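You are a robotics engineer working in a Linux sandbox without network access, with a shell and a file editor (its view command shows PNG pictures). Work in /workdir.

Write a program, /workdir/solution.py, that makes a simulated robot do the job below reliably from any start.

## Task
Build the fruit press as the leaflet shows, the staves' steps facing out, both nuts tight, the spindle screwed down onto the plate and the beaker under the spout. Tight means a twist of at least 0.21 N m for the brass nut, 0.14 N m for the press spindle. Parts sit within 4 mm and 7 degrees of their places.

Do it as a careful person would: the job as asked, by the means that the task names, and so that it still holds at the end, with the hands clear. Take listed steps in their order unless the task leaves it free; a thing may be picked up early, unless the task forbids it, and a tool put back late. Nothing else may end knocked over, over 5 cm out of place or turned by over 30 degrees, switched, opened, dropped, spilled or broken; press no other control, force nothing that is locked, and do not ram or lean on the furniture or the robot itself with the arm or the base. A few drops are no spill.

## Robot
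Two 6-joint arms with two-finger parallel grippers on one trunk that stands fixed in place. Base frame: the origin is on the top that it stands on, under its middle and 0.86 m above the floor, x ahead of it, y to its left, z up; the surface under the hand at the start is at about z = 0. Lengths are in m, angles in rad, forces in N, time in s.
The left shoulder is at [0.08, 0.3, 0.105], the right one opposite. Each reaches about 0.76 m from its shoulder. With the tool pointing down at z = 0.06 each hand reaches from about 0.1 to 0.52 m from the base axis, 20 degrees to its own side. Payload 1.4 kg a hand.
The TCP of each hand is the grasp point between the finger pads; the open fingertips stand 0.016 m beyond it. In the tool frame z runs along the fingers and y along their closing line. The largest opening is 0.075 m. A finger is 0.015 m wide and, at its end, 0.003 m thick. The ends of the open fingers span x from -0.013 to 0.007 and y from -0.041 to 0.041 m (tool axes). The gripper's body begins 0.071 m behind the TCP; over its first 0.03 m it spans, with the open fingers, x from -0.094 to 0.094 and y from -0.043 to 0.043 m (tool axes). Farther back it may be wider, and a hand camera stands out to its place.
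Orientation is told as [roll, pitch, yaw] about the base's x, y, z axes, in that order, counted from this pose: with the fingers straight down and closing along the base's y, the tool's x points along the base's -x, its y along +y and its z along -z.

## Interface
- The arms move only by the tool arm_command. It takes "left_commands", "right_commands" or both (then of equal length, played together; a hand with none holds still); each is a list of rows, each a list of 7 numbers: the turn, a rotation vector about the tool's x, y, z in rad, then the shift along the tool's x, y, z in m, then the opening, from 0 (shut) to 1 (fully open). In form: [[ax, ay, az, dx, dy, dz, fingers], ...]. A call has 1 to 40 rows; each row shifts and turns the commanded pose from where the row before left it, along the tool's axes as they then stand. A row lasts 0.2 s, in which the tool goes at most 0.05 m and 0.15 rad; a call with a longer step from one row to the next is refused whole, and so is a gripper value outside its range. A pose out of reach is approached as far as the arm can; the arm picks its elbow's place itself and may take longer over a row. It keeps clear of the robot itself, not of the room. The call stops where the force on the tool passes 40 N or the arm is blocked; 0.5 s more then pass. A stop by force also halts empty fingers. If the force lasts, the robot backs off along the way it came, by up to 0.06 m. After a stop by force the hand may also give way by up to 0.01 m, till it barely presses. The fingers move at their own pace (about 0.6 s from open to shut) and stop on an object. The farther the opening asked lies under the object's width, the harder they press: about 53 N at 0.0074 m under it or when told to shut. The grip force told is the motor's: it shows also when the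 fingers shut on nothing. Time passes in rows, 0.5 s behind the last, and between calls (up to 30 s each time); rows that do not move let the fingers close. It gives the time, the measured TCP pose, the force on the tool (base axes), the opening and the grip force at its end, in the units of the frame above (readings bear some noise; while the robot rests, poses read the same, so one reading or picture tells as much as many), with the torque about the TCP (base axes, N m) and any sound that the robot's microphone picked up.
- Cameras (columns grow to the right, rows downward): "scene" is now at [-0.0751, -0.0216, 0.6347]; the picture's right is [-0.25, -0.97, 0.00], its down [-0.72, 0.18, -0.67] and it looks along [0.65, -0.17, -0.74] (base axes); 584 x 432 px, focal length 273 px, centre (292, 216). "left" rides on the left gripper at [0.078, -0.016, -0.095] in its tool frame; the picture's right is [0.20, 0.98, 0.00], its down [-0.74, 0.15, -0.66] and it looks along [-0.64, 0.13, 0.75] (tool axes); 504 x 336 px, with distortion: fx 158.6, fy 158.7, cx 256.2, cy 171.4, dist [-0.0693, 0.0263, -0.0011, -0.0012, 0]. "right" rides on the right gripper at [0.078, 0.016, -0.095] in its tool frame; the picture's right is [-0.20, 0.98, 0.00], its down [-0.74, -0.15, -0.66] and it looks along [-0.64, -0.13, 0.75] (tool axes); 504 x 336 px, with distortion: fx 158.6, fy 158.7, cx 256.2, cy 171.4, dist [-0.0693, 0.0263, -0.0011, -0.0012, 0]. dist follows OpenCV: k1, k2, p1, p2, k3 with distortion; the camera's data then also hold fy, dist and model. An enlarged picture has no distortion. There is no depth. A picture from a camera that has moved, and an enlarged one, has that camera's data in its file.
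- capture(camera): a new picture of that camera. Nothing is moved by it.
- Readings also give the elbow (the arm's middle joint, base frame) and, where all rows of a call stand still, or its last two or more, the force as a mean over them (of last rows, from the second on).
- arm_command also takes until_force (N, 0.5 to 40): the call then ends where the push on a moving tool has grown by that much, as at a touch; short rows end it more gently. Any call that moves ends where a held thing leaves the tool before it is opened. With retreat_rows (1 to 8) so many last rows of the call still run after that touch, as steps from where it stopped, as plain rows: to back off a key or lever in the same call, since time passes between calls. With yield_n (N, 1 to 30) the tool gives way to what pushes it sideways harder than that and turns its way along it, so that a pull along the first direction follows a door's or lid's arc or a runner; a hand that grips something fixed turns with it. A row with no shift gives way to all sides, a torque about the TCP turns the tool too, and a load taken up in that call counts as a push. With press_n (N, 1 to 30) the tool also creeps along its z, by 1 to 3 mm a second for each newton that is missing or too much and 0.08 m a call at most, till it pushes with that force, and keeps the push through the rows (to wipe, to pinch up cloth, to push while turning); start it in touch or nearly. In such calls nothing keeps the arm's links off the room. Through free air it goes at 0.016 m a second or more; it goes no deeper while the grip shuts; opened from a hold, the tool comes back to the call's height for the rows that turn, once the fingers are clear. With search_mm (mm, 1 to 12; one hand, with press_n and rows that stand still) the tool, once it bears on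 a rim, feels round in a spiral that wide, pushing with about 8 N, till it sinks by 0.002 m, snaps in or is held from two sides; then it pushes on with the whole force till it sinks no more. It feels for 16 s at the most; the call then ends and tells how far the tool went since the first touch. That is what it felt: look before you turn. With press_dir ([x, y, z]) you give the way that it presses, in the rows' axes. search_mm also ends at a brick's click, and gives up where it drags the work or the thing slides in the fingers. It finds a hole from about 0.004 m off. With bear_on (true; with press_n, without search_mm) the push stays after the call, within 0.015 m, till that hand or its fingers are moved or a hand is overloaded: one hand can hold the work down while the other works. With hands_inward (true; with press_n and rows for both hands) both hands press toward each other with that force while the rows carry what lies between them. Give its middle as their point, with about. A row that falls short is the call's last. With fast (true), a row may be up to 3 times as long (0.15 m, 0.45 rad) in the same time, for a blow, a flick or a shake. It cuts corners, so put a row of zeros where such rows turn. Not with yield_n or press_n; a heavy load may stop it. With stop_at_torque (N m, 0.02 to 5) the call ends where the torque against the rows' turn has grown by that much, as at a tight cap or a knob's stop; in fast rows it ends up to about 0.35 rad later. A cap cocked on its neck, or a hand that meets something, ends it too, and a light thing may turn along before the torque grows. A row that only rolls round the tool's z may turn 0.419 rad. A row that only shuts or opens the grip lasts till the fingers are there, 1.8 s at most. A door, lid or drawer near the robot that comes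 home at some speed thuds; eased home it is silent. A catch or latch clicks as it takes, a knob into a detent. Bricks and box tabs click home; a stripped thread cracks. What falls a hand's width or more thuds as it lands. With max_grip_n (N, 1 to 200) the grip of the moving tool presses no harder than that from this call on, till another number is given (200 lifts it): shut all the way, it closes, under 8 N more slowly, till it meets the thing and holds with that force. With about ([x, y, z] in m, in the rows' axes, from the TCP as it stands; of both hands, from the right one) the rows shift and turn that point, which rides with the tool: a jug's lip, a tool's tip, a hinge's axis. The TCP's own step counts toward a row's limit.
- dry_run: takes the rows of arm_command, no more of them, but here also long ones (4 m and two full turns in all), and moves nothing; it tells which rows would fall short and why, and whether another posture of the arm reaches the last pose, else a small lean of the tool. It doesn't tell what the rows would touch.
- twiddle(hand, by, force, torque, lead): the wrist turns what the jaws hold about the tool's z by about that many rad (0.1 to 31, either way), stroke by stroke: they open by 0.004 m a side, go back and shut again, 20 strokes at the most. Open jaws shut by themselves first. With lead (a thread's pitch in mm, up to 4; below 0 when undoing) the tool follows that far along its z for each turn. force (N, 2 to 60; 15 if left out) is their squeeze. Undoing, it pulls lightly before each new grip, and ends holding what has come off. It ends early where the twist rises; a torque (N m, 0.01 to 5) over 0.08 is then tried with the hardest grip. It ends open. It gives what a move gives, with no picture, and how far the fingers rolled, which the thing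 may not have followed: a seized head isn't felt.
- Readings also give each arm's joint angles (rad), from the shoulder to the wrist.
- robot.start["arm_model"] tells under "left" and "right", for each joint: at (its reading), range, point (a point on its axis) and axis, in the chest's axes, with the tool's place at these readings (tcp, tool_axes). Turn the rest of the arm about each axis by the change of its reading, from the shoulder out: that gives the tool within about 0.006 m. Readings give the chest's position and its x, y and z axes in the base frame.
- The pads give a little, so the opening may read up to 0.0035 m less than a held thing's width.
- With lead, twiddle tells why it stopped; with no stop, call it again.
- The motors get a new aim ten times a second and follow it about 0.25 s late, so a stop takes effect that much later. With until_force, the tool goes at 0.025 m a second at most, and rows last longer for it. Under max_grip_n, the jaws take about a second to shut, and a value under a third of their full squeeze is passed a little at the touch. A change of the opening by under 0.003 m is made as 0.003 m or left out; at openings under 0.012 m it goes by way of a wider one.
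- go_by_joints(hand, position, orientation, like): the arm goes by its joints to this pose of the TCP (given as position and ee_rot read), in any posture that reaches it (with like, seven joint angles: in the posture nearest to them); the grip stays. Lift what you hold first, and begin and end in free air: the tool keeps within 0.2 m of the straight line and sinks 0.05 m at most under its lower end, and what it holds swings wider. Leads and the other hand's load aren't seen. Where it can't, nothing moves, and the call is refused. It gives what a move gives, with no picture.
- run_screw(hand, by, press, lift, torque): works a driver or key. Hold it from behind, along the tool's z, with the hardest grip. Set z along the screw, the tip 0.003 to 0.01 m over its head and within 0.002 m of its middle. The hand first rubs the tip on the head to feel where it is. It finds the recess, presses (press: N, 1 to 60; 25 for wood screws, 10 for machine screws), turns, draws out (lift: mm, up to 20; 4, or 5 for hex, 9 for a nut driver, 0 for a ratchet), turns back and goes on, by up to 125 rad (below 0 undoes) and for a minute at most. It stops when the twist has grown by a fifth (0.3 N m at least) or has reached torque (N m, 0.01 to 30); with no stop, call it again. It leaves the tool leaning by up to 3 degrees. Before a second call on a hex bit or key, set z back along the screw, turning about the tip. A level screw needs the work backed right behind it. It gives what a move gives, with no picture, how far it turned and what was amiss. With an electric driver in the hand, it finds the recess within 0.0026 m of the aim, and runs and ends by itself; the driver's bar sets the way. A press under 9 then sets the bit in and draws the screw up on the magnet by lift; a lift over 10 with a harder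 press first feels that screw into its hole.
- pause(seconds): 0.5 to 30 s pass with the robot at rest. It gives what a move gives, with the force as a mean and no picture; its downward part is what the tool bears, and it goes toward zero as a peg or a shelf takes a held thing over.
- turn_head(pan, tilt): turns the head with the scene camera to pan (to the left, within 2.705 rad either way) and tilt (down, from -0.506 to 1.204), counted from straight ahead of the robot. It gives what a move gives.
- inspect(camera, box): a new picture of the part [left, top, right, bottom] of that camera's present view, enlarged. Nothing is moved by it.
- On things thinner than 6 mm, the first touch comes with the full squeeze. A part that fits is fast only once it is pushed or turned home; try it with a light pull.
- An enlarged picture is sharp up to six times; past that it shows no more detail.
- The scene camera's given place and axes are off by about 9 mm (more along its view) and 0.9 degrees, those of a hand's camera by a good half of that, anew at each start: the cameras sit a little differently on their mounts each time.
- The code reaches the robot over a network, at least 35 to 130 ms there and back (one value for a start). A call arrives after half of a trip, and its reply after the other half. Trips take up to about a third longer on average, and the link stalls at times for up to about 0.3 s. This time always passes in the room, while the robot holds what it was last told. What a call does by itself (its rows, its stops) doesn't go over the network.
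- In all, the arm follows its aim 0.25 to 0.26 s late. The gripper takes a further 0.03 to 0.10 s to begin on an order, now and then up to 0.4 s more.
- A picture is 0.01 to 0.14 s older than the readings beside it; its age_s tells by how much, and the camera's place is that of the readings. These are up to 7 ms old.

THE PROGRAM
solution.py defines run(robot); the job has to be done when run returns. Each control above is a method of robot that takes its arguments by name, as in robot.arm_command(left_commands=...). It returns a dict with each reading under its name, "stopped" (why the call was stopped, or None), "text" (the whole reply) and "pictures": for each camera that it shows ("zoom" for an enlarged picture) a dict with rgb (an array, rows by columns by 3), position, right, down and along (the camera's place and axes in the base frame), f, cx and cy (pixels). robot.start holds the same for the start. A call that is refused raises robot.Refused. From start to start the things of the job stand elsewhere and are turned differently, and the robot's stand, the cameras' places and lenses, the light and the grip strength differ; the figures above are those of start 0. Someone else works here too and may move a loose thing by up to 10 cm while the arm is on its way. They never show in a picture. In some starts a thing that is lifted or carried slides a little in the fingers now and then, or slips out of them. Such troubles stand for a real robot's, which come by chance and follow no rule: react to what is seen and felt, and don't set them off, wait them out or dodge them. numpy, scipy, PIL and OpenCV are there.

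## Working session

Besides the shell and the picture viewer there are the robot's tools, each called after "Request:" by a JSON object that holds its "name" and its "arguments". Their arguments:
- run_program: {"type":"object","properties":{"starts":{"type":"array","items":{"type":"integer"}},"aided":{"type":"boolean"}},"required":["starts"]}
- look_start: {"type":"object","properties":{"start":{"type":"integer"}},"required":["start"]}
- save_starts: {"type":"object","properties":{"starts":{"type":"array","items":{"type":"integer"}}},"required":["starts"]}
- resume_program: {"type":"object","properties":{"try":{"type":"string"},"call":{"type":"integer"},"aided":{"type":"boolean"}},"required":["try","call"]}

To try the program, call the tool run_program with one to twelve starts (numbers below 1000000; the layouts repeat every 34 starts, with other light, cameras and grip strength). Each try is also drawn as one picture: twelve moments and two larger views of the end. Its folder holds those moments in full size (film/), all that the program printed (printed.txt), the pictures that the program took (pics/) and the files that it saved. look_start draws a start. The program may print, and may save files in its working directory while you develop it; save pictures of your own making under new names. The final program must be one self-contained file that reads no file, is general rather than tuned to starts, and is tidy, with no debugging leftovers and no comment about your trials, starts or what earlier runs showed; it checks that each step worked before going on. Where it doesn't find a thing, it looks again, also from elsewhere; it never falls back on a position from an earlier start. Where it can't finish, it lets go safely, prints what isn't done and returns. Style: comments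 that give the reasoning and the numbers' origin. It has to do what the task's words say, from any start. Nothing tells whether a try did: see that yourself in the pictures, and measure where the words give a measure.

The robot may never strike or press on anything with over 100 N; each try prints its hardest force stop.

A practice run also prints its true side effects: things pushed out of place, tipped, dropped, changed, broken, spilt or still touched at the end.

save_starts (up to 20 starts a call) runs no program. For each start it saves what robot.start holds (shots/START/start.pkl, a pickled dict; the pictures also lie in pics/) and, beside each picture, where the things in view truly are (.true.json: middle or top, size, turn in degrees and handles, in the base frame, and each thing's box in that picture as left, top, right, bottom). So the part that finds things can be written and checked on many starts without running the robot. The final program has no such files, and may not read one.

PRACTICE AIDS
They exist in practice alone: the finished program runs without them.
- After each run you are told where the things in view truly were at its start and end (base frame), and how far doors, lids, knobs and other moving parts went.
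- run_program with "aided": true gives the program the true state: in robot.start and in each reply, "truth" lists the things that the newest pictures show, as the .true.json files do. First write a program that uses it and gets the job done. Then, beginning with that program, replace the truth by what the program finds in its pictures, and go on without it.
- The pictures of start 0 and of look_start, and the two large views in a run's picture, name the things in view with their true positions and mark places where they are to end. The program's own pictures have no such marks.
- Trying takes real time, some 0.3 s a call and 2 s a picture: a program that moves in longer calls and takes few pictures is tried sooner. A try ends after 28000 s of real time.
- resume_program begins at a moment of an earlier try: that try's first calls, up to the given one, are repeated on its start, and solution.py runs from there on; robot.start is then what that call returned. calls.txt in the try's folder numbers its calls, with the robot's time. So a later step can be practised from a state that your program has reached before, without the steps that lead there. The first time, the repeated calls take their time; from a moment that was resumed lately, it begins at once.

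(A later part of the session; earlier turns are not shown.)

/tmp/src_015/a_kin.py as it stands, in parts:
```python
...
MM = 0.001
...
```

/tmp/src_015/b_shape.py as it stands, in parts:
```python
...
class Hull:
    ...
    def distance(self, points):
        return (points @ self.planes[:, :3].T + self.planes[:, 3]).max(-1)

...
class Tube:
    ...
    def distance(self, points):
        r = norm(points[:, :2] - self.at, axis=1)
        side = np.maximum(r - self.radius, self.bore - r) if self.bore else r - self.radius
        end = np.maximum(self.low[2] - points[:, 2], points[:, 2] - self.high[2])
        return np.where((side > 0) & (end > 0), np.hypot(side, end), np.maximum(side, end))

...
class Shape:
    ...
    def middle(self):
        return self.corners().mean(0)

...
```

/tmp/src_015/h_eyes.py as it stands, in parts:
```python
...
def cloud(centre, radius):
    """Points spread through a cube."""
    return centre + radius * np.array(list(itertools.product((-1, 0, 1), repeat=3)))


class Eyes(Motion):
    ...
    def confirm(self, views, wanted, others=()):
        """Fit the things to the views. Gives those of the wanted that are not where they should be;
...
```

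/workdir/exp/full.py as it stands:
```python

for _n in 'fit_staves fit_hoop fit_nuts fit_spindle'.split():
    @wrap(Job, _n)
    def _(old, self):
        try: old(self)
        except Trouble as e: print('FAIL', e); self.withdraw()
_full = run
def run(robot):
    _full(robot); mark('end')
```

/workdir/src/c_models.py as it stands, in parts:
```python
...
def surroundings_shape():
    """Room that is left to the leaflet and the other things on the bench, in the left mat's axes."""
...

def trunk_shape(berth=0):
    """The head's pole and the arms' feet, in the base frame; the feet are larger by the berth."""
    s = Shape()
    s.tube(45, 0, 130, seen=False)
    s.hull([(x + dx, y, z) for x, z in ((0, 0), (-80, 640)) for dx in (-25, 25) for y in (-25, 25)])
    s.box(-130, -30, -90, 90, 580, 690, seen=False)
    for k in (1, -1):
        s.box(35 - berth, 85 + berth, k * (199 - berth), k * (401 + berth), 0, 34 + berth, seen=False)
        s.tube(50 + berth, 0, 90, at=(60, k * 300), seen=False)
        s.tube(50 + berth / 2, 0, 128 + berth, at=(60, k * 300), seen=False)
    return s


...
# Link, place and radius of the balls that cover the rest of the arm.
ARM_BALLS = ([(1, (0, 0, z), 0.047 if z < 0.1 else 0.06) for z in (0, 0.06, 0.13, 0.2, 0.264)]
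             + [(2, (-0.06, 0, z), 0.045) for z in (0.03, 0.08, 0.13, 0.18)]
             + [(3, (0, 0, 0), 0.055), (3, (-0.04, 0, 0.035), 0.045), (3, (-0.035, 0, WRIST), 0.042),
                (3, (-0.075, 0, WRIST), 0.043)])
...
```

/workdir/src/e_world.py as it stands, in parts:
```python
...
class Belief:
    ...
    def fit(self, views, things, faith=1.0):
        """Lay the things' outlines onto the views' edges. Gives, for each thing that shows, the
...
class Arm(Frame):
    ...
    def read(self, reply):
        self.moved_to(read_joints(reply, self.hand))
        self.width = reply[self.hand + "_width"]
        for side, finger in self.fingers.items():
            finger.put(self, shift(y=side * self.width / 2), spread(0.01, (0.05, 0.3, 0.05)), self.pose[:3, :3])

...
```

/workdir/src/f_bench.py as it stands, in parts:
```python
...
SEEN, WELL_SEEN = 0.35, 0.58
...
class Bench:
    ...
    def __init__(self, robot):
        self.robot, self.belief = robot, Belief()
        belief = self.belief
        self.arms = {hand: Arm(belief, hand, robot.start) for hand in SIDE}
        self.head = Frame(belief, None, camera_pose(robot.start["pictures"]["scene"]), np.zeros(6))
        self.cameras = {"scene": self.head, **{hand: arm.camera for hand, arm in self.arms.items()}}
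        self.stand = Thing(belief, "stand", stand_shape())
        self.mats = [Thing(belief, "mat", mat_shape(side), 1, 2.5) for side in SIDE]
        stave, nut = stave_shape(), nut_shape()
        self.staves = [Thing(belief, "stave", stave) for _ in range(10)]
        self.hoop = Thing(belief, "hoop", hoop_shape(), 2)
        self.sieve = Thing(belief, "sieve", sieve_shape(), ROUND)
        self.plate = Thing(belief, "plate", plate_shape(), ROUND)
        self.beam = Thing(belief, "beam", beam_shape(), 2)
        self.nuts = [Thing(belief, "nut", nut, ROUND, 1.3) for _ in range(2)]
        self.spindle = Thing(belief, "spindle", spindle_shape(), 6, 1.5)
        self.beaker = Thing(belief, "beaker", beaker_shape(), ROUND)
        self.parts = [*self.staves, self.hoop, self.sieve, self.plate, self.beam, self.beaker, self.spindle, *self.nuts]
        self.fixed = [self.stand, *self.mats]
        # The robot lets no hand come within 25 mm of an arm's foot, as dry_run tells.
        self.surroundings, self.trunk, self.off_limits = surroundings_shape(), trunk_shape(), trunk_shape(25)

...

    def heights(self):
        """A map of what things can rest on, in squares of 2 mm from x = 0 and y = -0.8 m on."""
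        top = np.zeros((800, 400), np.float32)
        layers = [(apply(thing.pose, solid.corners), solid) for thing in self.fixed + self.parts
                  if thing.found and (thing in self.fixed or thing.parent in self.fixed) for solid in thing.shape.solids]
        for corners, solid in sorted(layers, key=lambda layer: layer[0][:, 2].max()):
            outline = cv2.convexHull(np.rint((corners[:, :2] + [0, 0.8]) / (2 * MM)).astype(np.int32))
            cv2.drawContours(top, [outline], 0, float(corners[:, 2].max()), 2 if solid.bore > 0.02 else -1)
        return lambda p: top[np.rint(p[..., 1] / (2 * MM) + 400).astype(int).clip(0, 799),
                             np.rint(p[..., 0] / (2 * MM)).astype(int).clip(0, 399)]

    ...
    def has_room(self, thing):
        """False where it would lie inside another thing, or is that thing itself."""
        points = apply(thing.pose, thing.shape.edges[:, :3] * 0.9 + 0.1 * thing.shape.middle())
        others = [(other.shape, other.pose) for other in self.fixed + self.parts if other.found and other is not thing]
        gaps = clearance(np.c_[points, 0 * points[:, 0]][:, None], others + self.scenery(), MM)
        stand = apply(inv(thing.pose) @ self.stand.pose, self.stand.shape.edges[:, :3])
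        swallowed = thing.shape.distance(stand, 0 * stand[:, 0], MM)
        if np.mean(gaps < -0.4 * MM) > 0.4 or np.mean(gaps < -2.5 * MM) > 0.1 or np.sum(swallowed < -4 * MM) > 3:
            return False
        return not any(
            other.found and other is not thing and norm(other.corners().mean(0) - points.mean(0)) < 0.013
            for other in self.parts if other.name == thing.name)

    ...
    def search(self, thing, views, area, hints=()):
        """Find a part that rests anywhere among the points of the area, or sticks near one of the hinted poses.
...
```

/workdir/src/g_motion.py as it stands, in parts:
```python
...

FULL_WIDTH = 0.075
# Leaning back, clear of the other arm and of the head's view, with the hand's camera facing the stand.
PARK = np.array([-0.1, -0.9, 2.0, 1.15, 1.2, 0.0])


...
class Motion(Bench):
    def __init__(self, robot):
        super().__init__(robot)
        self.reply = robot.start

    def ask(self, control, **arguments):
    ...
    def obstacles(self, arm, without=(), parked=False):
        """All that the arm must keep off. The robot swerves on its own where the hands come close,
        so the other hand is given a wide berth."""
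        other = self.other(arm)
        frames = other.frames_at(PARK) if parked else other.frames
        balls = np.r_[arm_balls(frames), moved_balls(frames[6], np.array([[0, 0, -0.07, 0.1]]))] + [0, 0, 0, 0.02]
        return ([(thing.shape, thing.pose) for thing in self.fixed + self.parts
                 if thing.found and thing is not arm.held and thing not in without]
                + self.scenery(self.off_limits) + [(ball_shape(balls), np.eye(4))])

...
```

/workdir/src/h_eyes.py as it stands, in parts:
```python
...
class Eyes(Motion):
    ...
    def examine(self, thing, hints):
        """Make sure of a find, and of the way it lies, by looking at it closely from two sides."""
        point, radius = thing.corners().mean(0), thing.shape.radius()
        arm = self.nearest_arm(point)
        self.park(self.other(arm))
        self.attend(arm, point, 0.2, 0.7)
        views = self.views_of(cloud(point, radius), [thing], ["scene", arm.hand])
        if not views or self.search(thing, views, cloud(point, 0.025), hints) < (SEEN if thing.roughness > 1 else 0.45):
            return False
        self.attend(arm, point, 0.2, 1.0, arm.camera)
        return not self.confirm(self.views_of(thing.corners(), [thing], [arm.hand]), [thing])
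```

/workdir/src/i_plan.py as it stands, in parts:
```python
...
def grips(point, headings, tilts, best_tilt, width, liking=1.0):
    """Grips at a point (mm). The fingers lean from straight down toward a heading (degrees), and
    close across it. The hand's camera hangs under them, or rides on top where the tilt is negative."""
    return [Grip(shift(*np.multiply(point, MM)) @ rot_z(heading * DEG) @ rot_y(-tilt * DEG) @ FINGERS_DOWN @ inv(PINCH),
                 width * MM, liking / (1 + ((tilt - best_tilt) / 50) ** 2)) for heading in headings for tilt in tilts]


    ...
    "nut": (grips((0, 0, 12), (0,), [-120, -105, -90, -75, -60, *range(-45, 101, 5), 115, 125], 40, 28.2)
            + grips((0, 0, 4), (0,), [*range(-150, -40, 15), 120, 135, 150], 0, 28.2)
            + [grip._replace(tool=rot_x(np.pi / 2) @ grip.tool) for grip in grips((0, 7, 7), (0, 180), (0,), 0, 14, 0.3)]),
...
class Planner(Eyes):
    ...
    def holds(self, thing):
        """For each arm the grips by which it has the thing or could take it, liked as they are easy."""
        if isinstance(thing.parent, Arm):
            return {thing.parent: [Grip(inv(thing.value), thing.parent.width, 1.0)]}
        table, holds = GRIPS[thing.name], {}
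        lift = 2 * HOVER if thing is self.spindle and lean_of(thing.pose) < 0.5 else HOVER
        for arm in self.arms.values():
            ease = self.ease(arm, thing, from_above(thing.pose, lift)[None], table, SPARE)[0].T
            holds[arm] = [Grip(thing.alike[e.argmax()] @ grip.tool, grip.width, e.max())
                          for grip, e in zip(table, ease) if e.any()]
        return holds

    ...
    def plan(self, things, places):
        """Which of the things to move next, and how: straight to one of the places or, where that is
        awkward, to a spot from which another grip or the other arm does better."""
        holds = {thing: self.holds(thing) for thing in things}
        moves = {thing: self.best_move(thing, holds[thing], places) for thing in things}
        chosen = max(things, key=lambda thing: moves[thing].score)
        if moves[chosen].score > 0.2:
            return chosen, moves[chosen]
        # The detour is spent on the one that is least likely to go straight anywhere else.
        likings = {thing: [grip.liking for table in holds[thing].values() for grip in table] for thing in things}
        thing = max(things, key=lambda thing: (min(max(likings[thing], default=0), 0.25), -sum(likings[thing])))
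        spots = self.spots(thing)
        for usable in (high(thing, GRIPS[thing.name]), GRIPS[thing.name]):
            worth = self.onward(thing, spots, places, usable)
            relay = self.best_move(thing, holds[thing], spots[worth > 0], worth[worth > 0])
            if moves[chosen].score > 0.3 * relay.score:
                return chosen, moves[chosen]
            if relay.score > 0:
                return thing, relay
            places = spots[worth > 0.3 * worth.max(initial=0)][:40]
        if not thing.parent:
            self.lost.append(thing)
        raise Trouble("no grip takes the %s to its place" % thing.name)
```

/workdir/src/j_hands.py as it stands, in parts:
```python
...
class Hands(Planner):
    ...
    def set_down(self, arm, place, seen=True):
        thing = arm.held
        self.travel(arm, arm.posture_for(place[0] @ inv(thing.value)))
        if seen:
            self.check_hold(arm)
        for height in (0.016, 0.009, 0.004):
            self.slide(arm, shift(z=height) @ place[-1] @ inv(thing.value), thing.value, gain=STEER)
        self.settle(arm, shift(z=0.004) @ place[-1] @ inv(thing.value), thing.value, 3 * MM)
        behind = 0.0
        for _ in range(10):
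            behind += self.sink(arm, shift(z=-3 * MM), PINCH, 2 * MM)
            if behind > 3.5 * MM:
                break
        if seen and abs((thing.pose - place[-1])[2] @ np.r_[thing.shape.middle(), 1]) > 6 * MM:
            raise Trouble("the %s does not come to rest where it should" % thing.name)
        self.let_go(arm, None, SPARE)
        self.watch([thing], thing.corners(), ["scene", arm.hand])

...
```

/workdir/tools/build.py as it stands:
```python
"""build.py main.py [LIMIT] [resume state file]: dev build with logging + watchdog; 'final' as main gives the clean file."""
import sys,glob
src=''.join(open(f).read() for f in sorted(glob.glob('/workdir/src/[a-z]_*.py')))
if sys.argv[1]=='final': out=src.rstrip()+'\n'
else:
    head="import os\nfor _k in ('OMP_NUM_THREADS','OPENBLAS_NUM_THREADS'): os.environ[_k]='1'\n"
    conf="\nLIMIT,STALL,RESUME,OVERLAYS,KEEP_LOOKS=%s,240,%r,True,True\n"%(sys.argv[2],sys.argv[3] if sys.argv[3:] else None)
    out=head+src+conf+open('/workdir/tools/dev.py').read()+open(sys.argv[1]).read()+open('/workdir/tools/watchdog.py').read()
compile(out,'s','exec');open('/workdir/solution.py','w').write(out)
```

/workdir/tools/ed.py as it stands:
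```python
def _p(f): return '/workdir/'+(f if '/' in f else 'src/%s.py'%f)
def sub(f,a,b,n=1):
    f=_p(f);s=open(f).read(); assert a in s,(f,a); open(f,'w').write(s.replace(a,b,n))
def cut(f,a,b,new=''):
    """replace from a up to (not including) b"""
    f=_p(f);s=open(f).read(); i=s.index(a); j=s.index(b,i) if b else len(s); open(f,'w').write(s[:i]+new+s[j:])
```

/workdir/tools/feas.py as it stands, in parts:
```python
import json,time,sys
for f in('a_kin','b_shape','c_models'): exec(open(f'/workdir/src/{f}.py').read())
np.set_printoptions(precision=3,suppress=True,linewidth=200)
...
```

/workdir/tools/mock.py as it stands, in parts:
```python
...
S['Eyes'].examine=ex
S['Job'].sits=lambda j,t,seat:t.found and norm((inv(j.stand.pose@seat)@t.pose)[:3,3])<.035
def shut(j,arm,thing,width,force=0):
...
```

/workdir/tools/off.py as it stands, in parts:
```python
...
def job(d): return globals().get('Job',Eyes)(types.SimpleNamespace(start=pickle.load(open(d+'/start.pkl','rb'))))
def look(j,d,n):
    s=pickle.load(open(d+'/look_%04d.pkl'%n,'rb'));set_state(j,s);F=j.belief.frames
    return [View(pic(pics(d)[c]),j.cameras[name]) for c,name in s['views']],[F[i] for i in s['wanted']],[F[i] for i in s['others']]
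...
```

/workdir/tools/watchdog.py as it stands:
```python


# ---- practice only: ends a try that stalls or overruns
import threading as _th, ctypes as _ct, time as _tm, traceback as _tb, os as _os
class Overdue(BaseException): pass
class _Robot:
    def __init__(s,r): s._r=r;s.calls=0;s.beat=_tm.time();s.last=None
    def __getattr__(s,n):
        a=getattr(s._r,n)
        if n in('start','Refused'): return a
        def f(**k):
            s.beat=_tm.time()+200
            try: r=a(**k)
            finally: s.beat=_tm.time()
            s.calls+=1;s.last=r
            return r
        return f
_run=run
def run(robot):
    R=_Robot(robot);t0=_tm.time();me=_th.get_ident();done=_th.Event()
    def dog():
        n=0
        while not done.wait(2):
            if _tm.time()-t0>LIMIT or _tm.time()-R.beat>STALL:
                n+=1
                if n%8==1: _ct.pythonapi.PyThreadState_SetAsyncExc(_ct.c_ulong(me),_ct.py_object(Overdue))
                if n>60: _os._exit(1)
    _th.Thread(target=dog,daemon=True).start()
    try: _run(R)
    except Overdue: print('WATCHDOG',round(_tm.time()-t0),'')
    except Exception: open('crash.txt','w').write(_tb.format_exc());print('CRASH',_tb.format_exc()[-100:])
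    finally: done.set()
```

```bash
cd /workdir; cat > /tmp/e8.py <<'E'
exec(open('tools/ed.py').read())
sub('f_bench','''        swallowed = thing.shape.distance(stand, 0 * stand[:, 0], MM)
''','''        around_post = thing in self.staves and np.sum(thing.shape.distance(stand, 0 * stand[:, 0], MM) < -4 * MM) > 3
''')
sub('f_bench','or np.sum(swallowed < -4 * MM) > 3:','or around_post:')
sub('h_eyes','''        if not views or self.search(thing, views, cloud(point, 0.025), hints) < (SEEN if thing.roughness > 1 else 0.45):
            return False
''','''        # The small parts often lie where a shoulder half hides them from the head.
        least, choices = (SEEN, (views, views[1:])) if thing.roughness > 1 else (0.45, (views,))
        if not any(some and self.search(thing, some, cloud(point, 0.025), hints) > least for some in choices):
            return False
''')
E
python /tmp/e8.py; cat > /tmp/a10.py <<'E'
exec(open('/workdir/tools/off.py').read())
d='/workdir/runs/015_start3';j=job(d)
for r in (.047,.052,.056,.06):
  ARM_BALLS[:2]=[(1,(0,0,z),r) for z in (0,.06)];o=[]
  for n in (154,283,363,548):
    V,W,O=look(j,d,n);o.append('%d:%d'%(len(j.confirm(V,W)),j.belief.fit(V,W).get(W[0],(0,0))[1]))
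  print(r,*o)
E
python tools/build.py exp/full.py 7000; OMP_NUM_THREADS=1 timeout 100 python /tmp/a10.py & OMP_NUM_THREADS=1 timeout 500 python tools/mock.py 1 2>&1 | tail -8; wait; grep -c anchor /tmp/mock/log.txt; grep TROUBLE /tmp/mock/log.txt | cut -d' ' -f3- | sort | uniq -c
```

```text
0.047 0:0 0:3 0:0 0:0
0.052 0:0 0:0 0:0 0:0
0.056 0:0 0:0 0:0 0:0
0.06 0:0 0:0 0:0 0:0
                                                                       ~^^^^^^^^^^^^^^^^^^^^
  File "/workdir/solution.py", line 2782, in _
    self.goal = seat; t0 = _time.time(); _N.clear(); t = old(self, things, seat, *a); T = inv(seat) @ t.value
                                                         ~~~^^^^^^^^^^^^^^^^^^^^^^^^
  File "/workdir/solution.py", line 2503, in install
    if self.sits(thing, seat, moves < 5):
       ~~~~~~~~~^^^^^^^^^^^^^^^^^^^^^^^^
TypeError: <lambda>() takes 3 positional arguments but 4 were given
36
      6 TROUBLE the stave does not come to rest where it should
```

```bash
cd /workdir; cat > /tmp/e9.py <<'E'
exec(open('tools/ed.py').read())
sub('j_hands','abs((thing.pose - place[-1])[2] @ np.r_[thing.shape.middle(), 1])','(thing.pose - place[-1])[2] @ np.r_[thing.shape.middle(), 1]')
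sub('j_hands','does not come to rest where it should','meets something on its way down')
sub('c_models','0.047 if z < 0.1','0.05 if z < 0.1')
sub('tools/mock.py','lambda j,t,seat:','lambda j,t,seat,*a:')
E
python /tmp/e9.py; python tools/build.py exp/full.py 7000; OMP_NUM_THREADS=1 timeout 500 python tools/mock.py 1 2>&1 | tail -4; grep -c anchor /tmp/mock/log.txt; grep TROUBLE /tmp/mock/log.txt | cut -d' ' -f3- | sort | uniq -c; ls runs/015_start3/state_* | xargs -n1 basename | tr '\n' ' '; cat tools/build.py | head -20
```

```text
1 mat 0.68 0.81 0.74 0.76 0.80 0.73 0.73 0.73 0.68 hoop 0.77 stand 0.83 mat 0.64 0.79 0.67 beam 0.72 [ 0.5 -0.1 -0.1  0.6 -0.3 -1.4] t 0.4 1.4
   
D3 D3 D3 3 3 3 3 D3 D3 D3 ho3 si3 pl3 be5 nu!26 T6.9:-0.01 nu!26 T6.9:0.03 sp!26 T6.9:0.03 be2 The press is built.
91.96752595901489
93
      2 TROUBLE the nut does not catch its thread
      1 TROUBLE the spindle does not catch its thread
state_1068.pkl state_1112.pkl state_1243.pkl state_125.pkl state_191.pkl state_281.pkl state_361.pkl state_429.pkl state_502.pkl state_546.pkl state_589.pkl state_625.pkl state_702.pkl state_743.pkl """build.py main.py [LIMIT] [resume state file]: dev build with logging + watchdog; 'final' as main gives the clean file."""
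import sys,glob
src=''.join(open(f).read() for f in sorted(glob.glob('/workdir/src/[a-z]_*.py')))
if sys.argv[1]=='final': out=src.rstrip()+'\n'
else:
    head="import os\nfor _k in ('OMP_NUM_THREADS','OPENBLAS_NUM_THREADS'): os.environ[_k]='1'\n"
    conf="\nLIMIT,STALL,RESUME,OVERLAYS,KEEP_LOOKS=%s,240,%r,True,True\n"%(sys.argv[2],sys.argv[3] if sys.argv[3:] else None)
    out=head+src+conf+open('/workdir/tools/dev.py').read()+open(sys.argv[1]).read()+open('/workdir/tools/watchdog.py').read()
compile(out,'s','exec');open('/workdir/solution.py','w').write(out)
```

```bash
cd /workdir; python tools/build.py exp/full.py 1500 /workdir/runs/015_start3/state_743.pkl; grep -n "^743 " runs/015_start3/calls.txt
```

```text
743:743 757.1 s pause
```

Request:
{"name": "resume_program", "arguments": {"try": "015_start3", "call": 743}}

```text
start 3: the program ran to its end; ended at 1576 s after 586 calls; force stops 0; side effects: fp nut is still touched; picture: runs/017_start3/film.png
truly, at the start (base frame, m): press stand middle [0.339, -0.06, 0.11], turned -95.0 degrees; oak stave middle [0.416, 0.311, 0.052], turned -95.0 degrees; oak stave middle [0.412, 0.259, 0.052], turned -95.0 degrees; oak stave middle [0.407, 0.207, 0.052], turned -95.0 degrees; oak stave middle [0.403, 0.156, 0.052], turned -95.0 degrees; oak stave middle [0.399, 0.104, 0.052], turned -95.0 degrees; oak stave middle [0.483, 0.306, 0.052], turned -95.0 degrees; oak stave middle [0.478, 0.254, 0.052], turned -95.0 degrees; oak stave middle [0.474, 0.202, 0.052], turned -95.0 degrees; oak stave middle [0.47, 0.15, 0.052], turned -95.0 degrees; oak stave middle [0.465, 0.098, 0.052], turned -95.0 degrees; steel hoop middle [0.298, 0.257, 0.027], turned -95.0 degrees; mash sieve middle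 [0.339, -0.252, 0.053], turned -95.0 degrees; press plate middle [0.168, -0.241, 0.027], turned 154.0 degrees; press beam middle [0.429, -0.34, 0.034], turned -95.0 degrees; juice beaker middle [0.177, 0.114, 0.022], turned -19.0 degrees
truly, at the end (base frame, m): press stand middle [0.339, -0.06, 0.11], turned -95.0 degrees; oak stave middle [0.425, -0.037, 0.115], turned 121.0 degrees; oak stave middle [0.37, -0.014, 0.115], turned -167.0 degrees; oak stave middle [0.402, -0.017, 0.115], turned 157.0 degrees; oak stave middle [0.338, -0.09, 0.115], turned -59.0 degrees; oak stave middle [0.362, -0.111, 0.115], turned -22.0 degrees; oak stave middle [0.394, -0.113, 0.115], turned 13.0 degrees; oak stave middle [0.421, -0.097, 0.115], turned 49.0 degrees; oak stave middle [0.433, -0.068, 0.115], turned 85.0 degrees; oak stave middle [0.343, -0.03, 0.115], turned -131.0 degrees; oak stave middle [0.331, -0.06, 0.115], turned -94.0 degrees; steel hoop middle [0.382, -0.063, 0.144], turned 178.0 degrees; mash sieve middle [0.38, -0.063, 0.132], turned -23.0 degrees; press plate middle [0.379, -0.063, 0.17], turned -11.0 degrees; press beam middle [0.381, -0.064, 0.203], turned 85.0 degrees; juice beaker middle [0.177, 0.114, 0.022], turned -19.0 degrees
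ho4 si3 pl3 be5 nu16 T45.5:0.55 nu!F!FD6 WATCHDOG 1500
```

```bash
cd /workdir; L=runs/017_start3/log.txt; grep anchor $L | wc -l; grep anchor $L | awk 'NR%6==0' | cut -c1-90; grep anchor $L | grep -c refused; grep -E "PLAN|TROUBLE|SEAT|SEARCH|MISSING|MARK|JOINT.*hoop" $L | sed -E 's/  +/ /g' | cut -c1-130
```

```text
26
846 862/829/10   anchor r  [ 0.   0.  -0.  -0.1 -0.1 -0.1] 
950 963/966/17   anchor r  [-0.   0.1  0.  -0.3 -0.2  0.2] 
1192 1351/1761/37   anchor r  [-0.   0.  -0.1  0.  -0.2 -0. ] 
1255 1432/1877/71   anchor r  [-0.   0.  -0.  -0.2 -0.1 -0.2] 
0
744 757/662/1 PLAN hoop 10 right score 0.68 home w 8 tilt 35 [ -0. -69. 8.]
758 774/678/1 PLAN hoop 10 right score 0.85 home w 7 tilt 35 [ 0.1 -69.5 8.6]
762 780/690/2 JOINT 1 hoop [ -0.2 -0.1 -180. 0.4 0.7 35.4] pinch [ 0.3 -69.2 8.5]
766 782/694/2 JOINT 0.2 hoop [ 0.1 -0.1 179.9 0.3 -0. 25.5] pinch [ 0.3 -69.2 8.5]
783 802/727/3 JOINT 0.6 hoop [ -0.5 1.1 -179.7 0.7 -0.5 8.2] pinch [ 0.3 -69.3 8.5]
796 818/765/3 JOINT 0.6 hoop [ -0.3 0.6 179.9 -0.2 -2.9 0.4] pinch [ 0.3 -70.2 9. ]
804 823/776/4 SEAT hoop [ 0.4 0. -178.8 1.3 0. 0. ]
805 825/777/4 MARK hoop [178, 55]
806 825/777/4 PLAN sieve 11 right score 0.96 home w 3 tilt 40 [20. 34.6 76. ]
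819 835/790/5 PLAN sieve 11 right score 0.97 home w 4 tilt 40 [20.7 33.7 75.7]
842 856/821/7 SEAT sieve [ 0.1 -0. 89.8 -1.4 -0.1 -0.2]
843 858/822/7 MARK sieve [179, 58]
845 858/827/10 PLAN plate 12 right score 0.17 home w 22 tilt 35 [ 0. 0. 28.]
858 872/840/11 PLAN plate 12 right score 0.52 home w 22 tilt 35 [ 0.2 0.1 28. ]
877 893/871/12 SEAT plate [ 0.2 0. -150.1 -1. -0. -0.9]
878 895/872/12 MARK plate [179, 99]
879 895/873/13 PLAN beam 13 right score 0.61 home w 28 tilt 45 [ -0. -14. 9.]
899 917/893/13 PLAN beam 13 right score 0.86 home w 28 tilt 45 [ 0. -12.7 7.9]
945 956/961/16 SEAT beam [ 0.6 0.1 179.7 -0.4 -0.6 0. ]
946 957/962/16 MARK beam [183, 110]
947 957/963/17 PLAN nut 16 right score 0.72 home w 28 tilt 50 [ 0. -0. 12.]
960 974/977/17 PLAN nut 16 right score 0.93 home w 29 tilt 49 [ 0.1 -0.8 12. ]
1048 1043/1157/22 SEAT nut [ 0.7 -0.2 69.4 -0.4 0.3 7.3]
1049 1045/1158/22 MARK nut [183, 103]
1136 1295/1625/25 TROUBLE the right arm was stopped: stopped in row 14 (right hand): the torque grew by the amount asked; the comm
1143 1303/1635/25 MARK snug nut [183, 97]
1188 1335/1751/37 TROUBLE no grip takes the nut to its place
1194 1354/1764/38 SEARCH nut 1 0.47 [ 132.8 -385.7 0. ] lean 1
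1195 1354/1777/50 TROUBLE no grip takes the nut to its place
1210 1372/1807/63 SEARCH nut 12 0.15 [ 132.9 -385.7 0.1] lean 2
1216 1388/1819/64 SEARCH nut 4 0.56 [ 132.9 -385.8 -0.2] lean 3
1217 1388/1821/64 SEARCH nut 1 0.51 [ 133.8 -386.1 -0.6] lean 1
1218 1388/1824/67 PLAN nut 17 right score 0.12 spot [ 297.1 -249.5 12. ] w 28 tilt 15 [ 0. 0. 12.]
1228 1402/1838/69 PLAN nut 17 right score 0.88 spot [ 260.5 -273.2 12. ] w 27 tilt 13 [-0.2 0.3 13.7]
1243 1419/1864/70 PLAN nut 17 right score 0.63 home w 28 tilt 50 [-0. -0. 12.]
1254 1431/1876/71 PLAN nut 17 right score 0.96 home w 28 tilt 49 [ 0.7 1.7 12.2]
1286 1458/1945/73 SEAT nut [ 0.6 -0.2 -65.3 0.2 0.8 6.8]
1287 1459/1946/73 MARK nut [242, 83]
```

```bash
cd /workdir; cat > /tmp/e10.py <<'E'
exec(open('tools/ed.py').read())
cut('f_bench','        # The robot lets no hand come','    def heights','''        self.surroundings = surroundings_shape()

    def scenery(self, berth=0):
        return [(self.surroundings, self.mats[0].pose)] * self.mats[0].found + [(trunk_shape(berth), np.eye(4))]

''')
sub('c_models','def trunk_shape(berth=0):','@functools.lru_cache()\ndef trunk_shape(berth):')
sub('g_motion','self.scenery(self.off_limits)','self.scenery(self.berth)')
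sub('g_motion','        self.reply = robot.start\n','        self.reply, self.berth = robot.start, BERTH\n')
sub('g_motion','FULL_WIDTH = 0.075\n','''FULL_WIDTH = 0.075
# The robot halts a hand 10 to 25 mm from an arm's foot, as dry_run tells, by the side that it comes with.
BERTH = 25
''')
sub('i_plan','''        if not thing.parent:
            self.lost.append(thing)
''','''        # Before the next try it is looked at anew, and the hand may go closer to the arms' feet.
        self.lost += [thing] * (not thing.parent)
        self.berth = max(self.berth - 5, 10)
''')
sub('l_job','''        for arm in self.arms.values():
            arm.barred = arm.barred[:1]
''','''        self.berth = BERTH
        for arm in self.arms.values():
            arm.barred = arm.barred[:1]
''')
sub('i_plan','''            + grips((0, 0, 4)''','''            + grips((0, 0, 12), (7.5,), range(-42, 0, 5), 40, 28.2)
            + grips((0, 0, 4)''')
E
python /tmp/e10.py; grep -n "self.trunk\|off_limits" src/[a-z]_*.py tools/dev.py; cat tools/watchdog.py | head -30; for d in runs/015_*; do grep MARK $d/log.txt | tail -1 | cut -c1-60; done; python tools/build.py exp/full.py 3000; (cd tools; OMP_NUM_THREADS=1 timeout 100 python t42.py "[('nut',0,4),('nut',2,1)]") & OMP_NUM_THREADS=1 timeout 40 python tools/mock.py 1 2>&1 | tail -4; tail -1 /tmp/mock/log.txt | cut -c1-50; wait; free -m | head -2
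```

```text
# ---- practice only: ends a try that stalls or overruns
import threading as _th, ctypes as _ct, time as _tm, traceback as _tb, os as _os
class Overdue(BaseException): pass
class _Robot:
    def __init__(s,r): s._r=r;s.calls=0;s.beat=_tm.time();s.last=None
    def __getattr__(s,n):
        a=getattr(s._r,n)
        if n in('start','Refused'): return a
        def f(**k):
            s.beat=_tm.time()+200
            try: r=a(**k)
            finally: s.beat=_tm.time()
            s.calls+=1;s.last=r
            return r
        return f
_run=run
def run(robot):
    R=_Robot(robot);t0=_tm.time();me=_th.get_ident();done=_th.Event()
    def dog():
        n=0
        while not done.wait(2):
            if _tm.time()-t0>LIMIT or _tm.time()-R.beat>STALL:
                n+=1
                if n%8==1: _ct.pythonapi.PyThreadState_SetAsyncExc(_ct.c_ulong(me),_ct.py_object(Overdue))
                if n>60: _os._exit(1)
    _th.Thread(target=dog,daemon=True).start()
    try: _run(R)
    except Overdue: print('WATCHDOG',round(_tm.time()-t0),'')
1530 1986/3657/131 MARK end [264, 120]
2397 3138/5190/430 MARK end [283, 163]
1089 1091/1593/125 MARK end [273, 108]
1642 2071/4222/131 MARK end [257, 103]
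1180 1388/2012/165 MARK end [265, 87]
1630 2097/3653/137 MARK end [268, 69]
1322 1668/2762/171 MARK end [265, 117]
2463 3296/5359/374 MARK end [282, 137]
1243 1355/2283/148 MARK end [277, 69]
1620 2221/3675/155 MARK end [265, 107]
nut 0 h42 h92 s49 h85 5
nut 2 NO(175,-432:3) 14
97 94/33/34 SEARCH nut 12 0.60 [ 165.6 -157.4   16
               total        used        free      shared  buff/cache   available
Mem:            3984         436        3372          13         456        3547
```

```bash
cd /workdir && python tools/build.py exp/full.py 5000 && wc -l solution.py src/*.py && OMP_NUM_THREADS=1 timeout 570 python tools/mock.py 1 | tail -5
```

```text
  2867 solution.py
   189 src/a_kin.py
   187 src/b_shape.py
   275 src/c_models.py
   202 src/d_view.py
   355 src/e_world.py
   234 src/f_bench.py
   248 src/g_motion.py
   261 src/h_eyes.py
   157 src/i_plan.py
   164 src/j_hands.py
   137 src/k_screws.py
    50 src/kin0.py
   272 src/l_job.py
  5598 total
1 mat 0.68 0.81 0.74 0.76 0.80 0.73 0.73 0.73 0.68 hoop 0.77 stand 0.83 mat 0.64 0.79 0.67 beam 0.72 [ 0.5 -0.1 -0.1  0.6 -0.3 -1.4] t 0.3 1.2
   
D3 D3 D3 3 3 3 3 D3 D3 D3 ho3 si3 pl3 be5 nu!26 T6.9:-0.01 nu!26 T6.9:0.03 sp!26 T6.9:0.03 be2 The press is built.
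83.79981732368469
```

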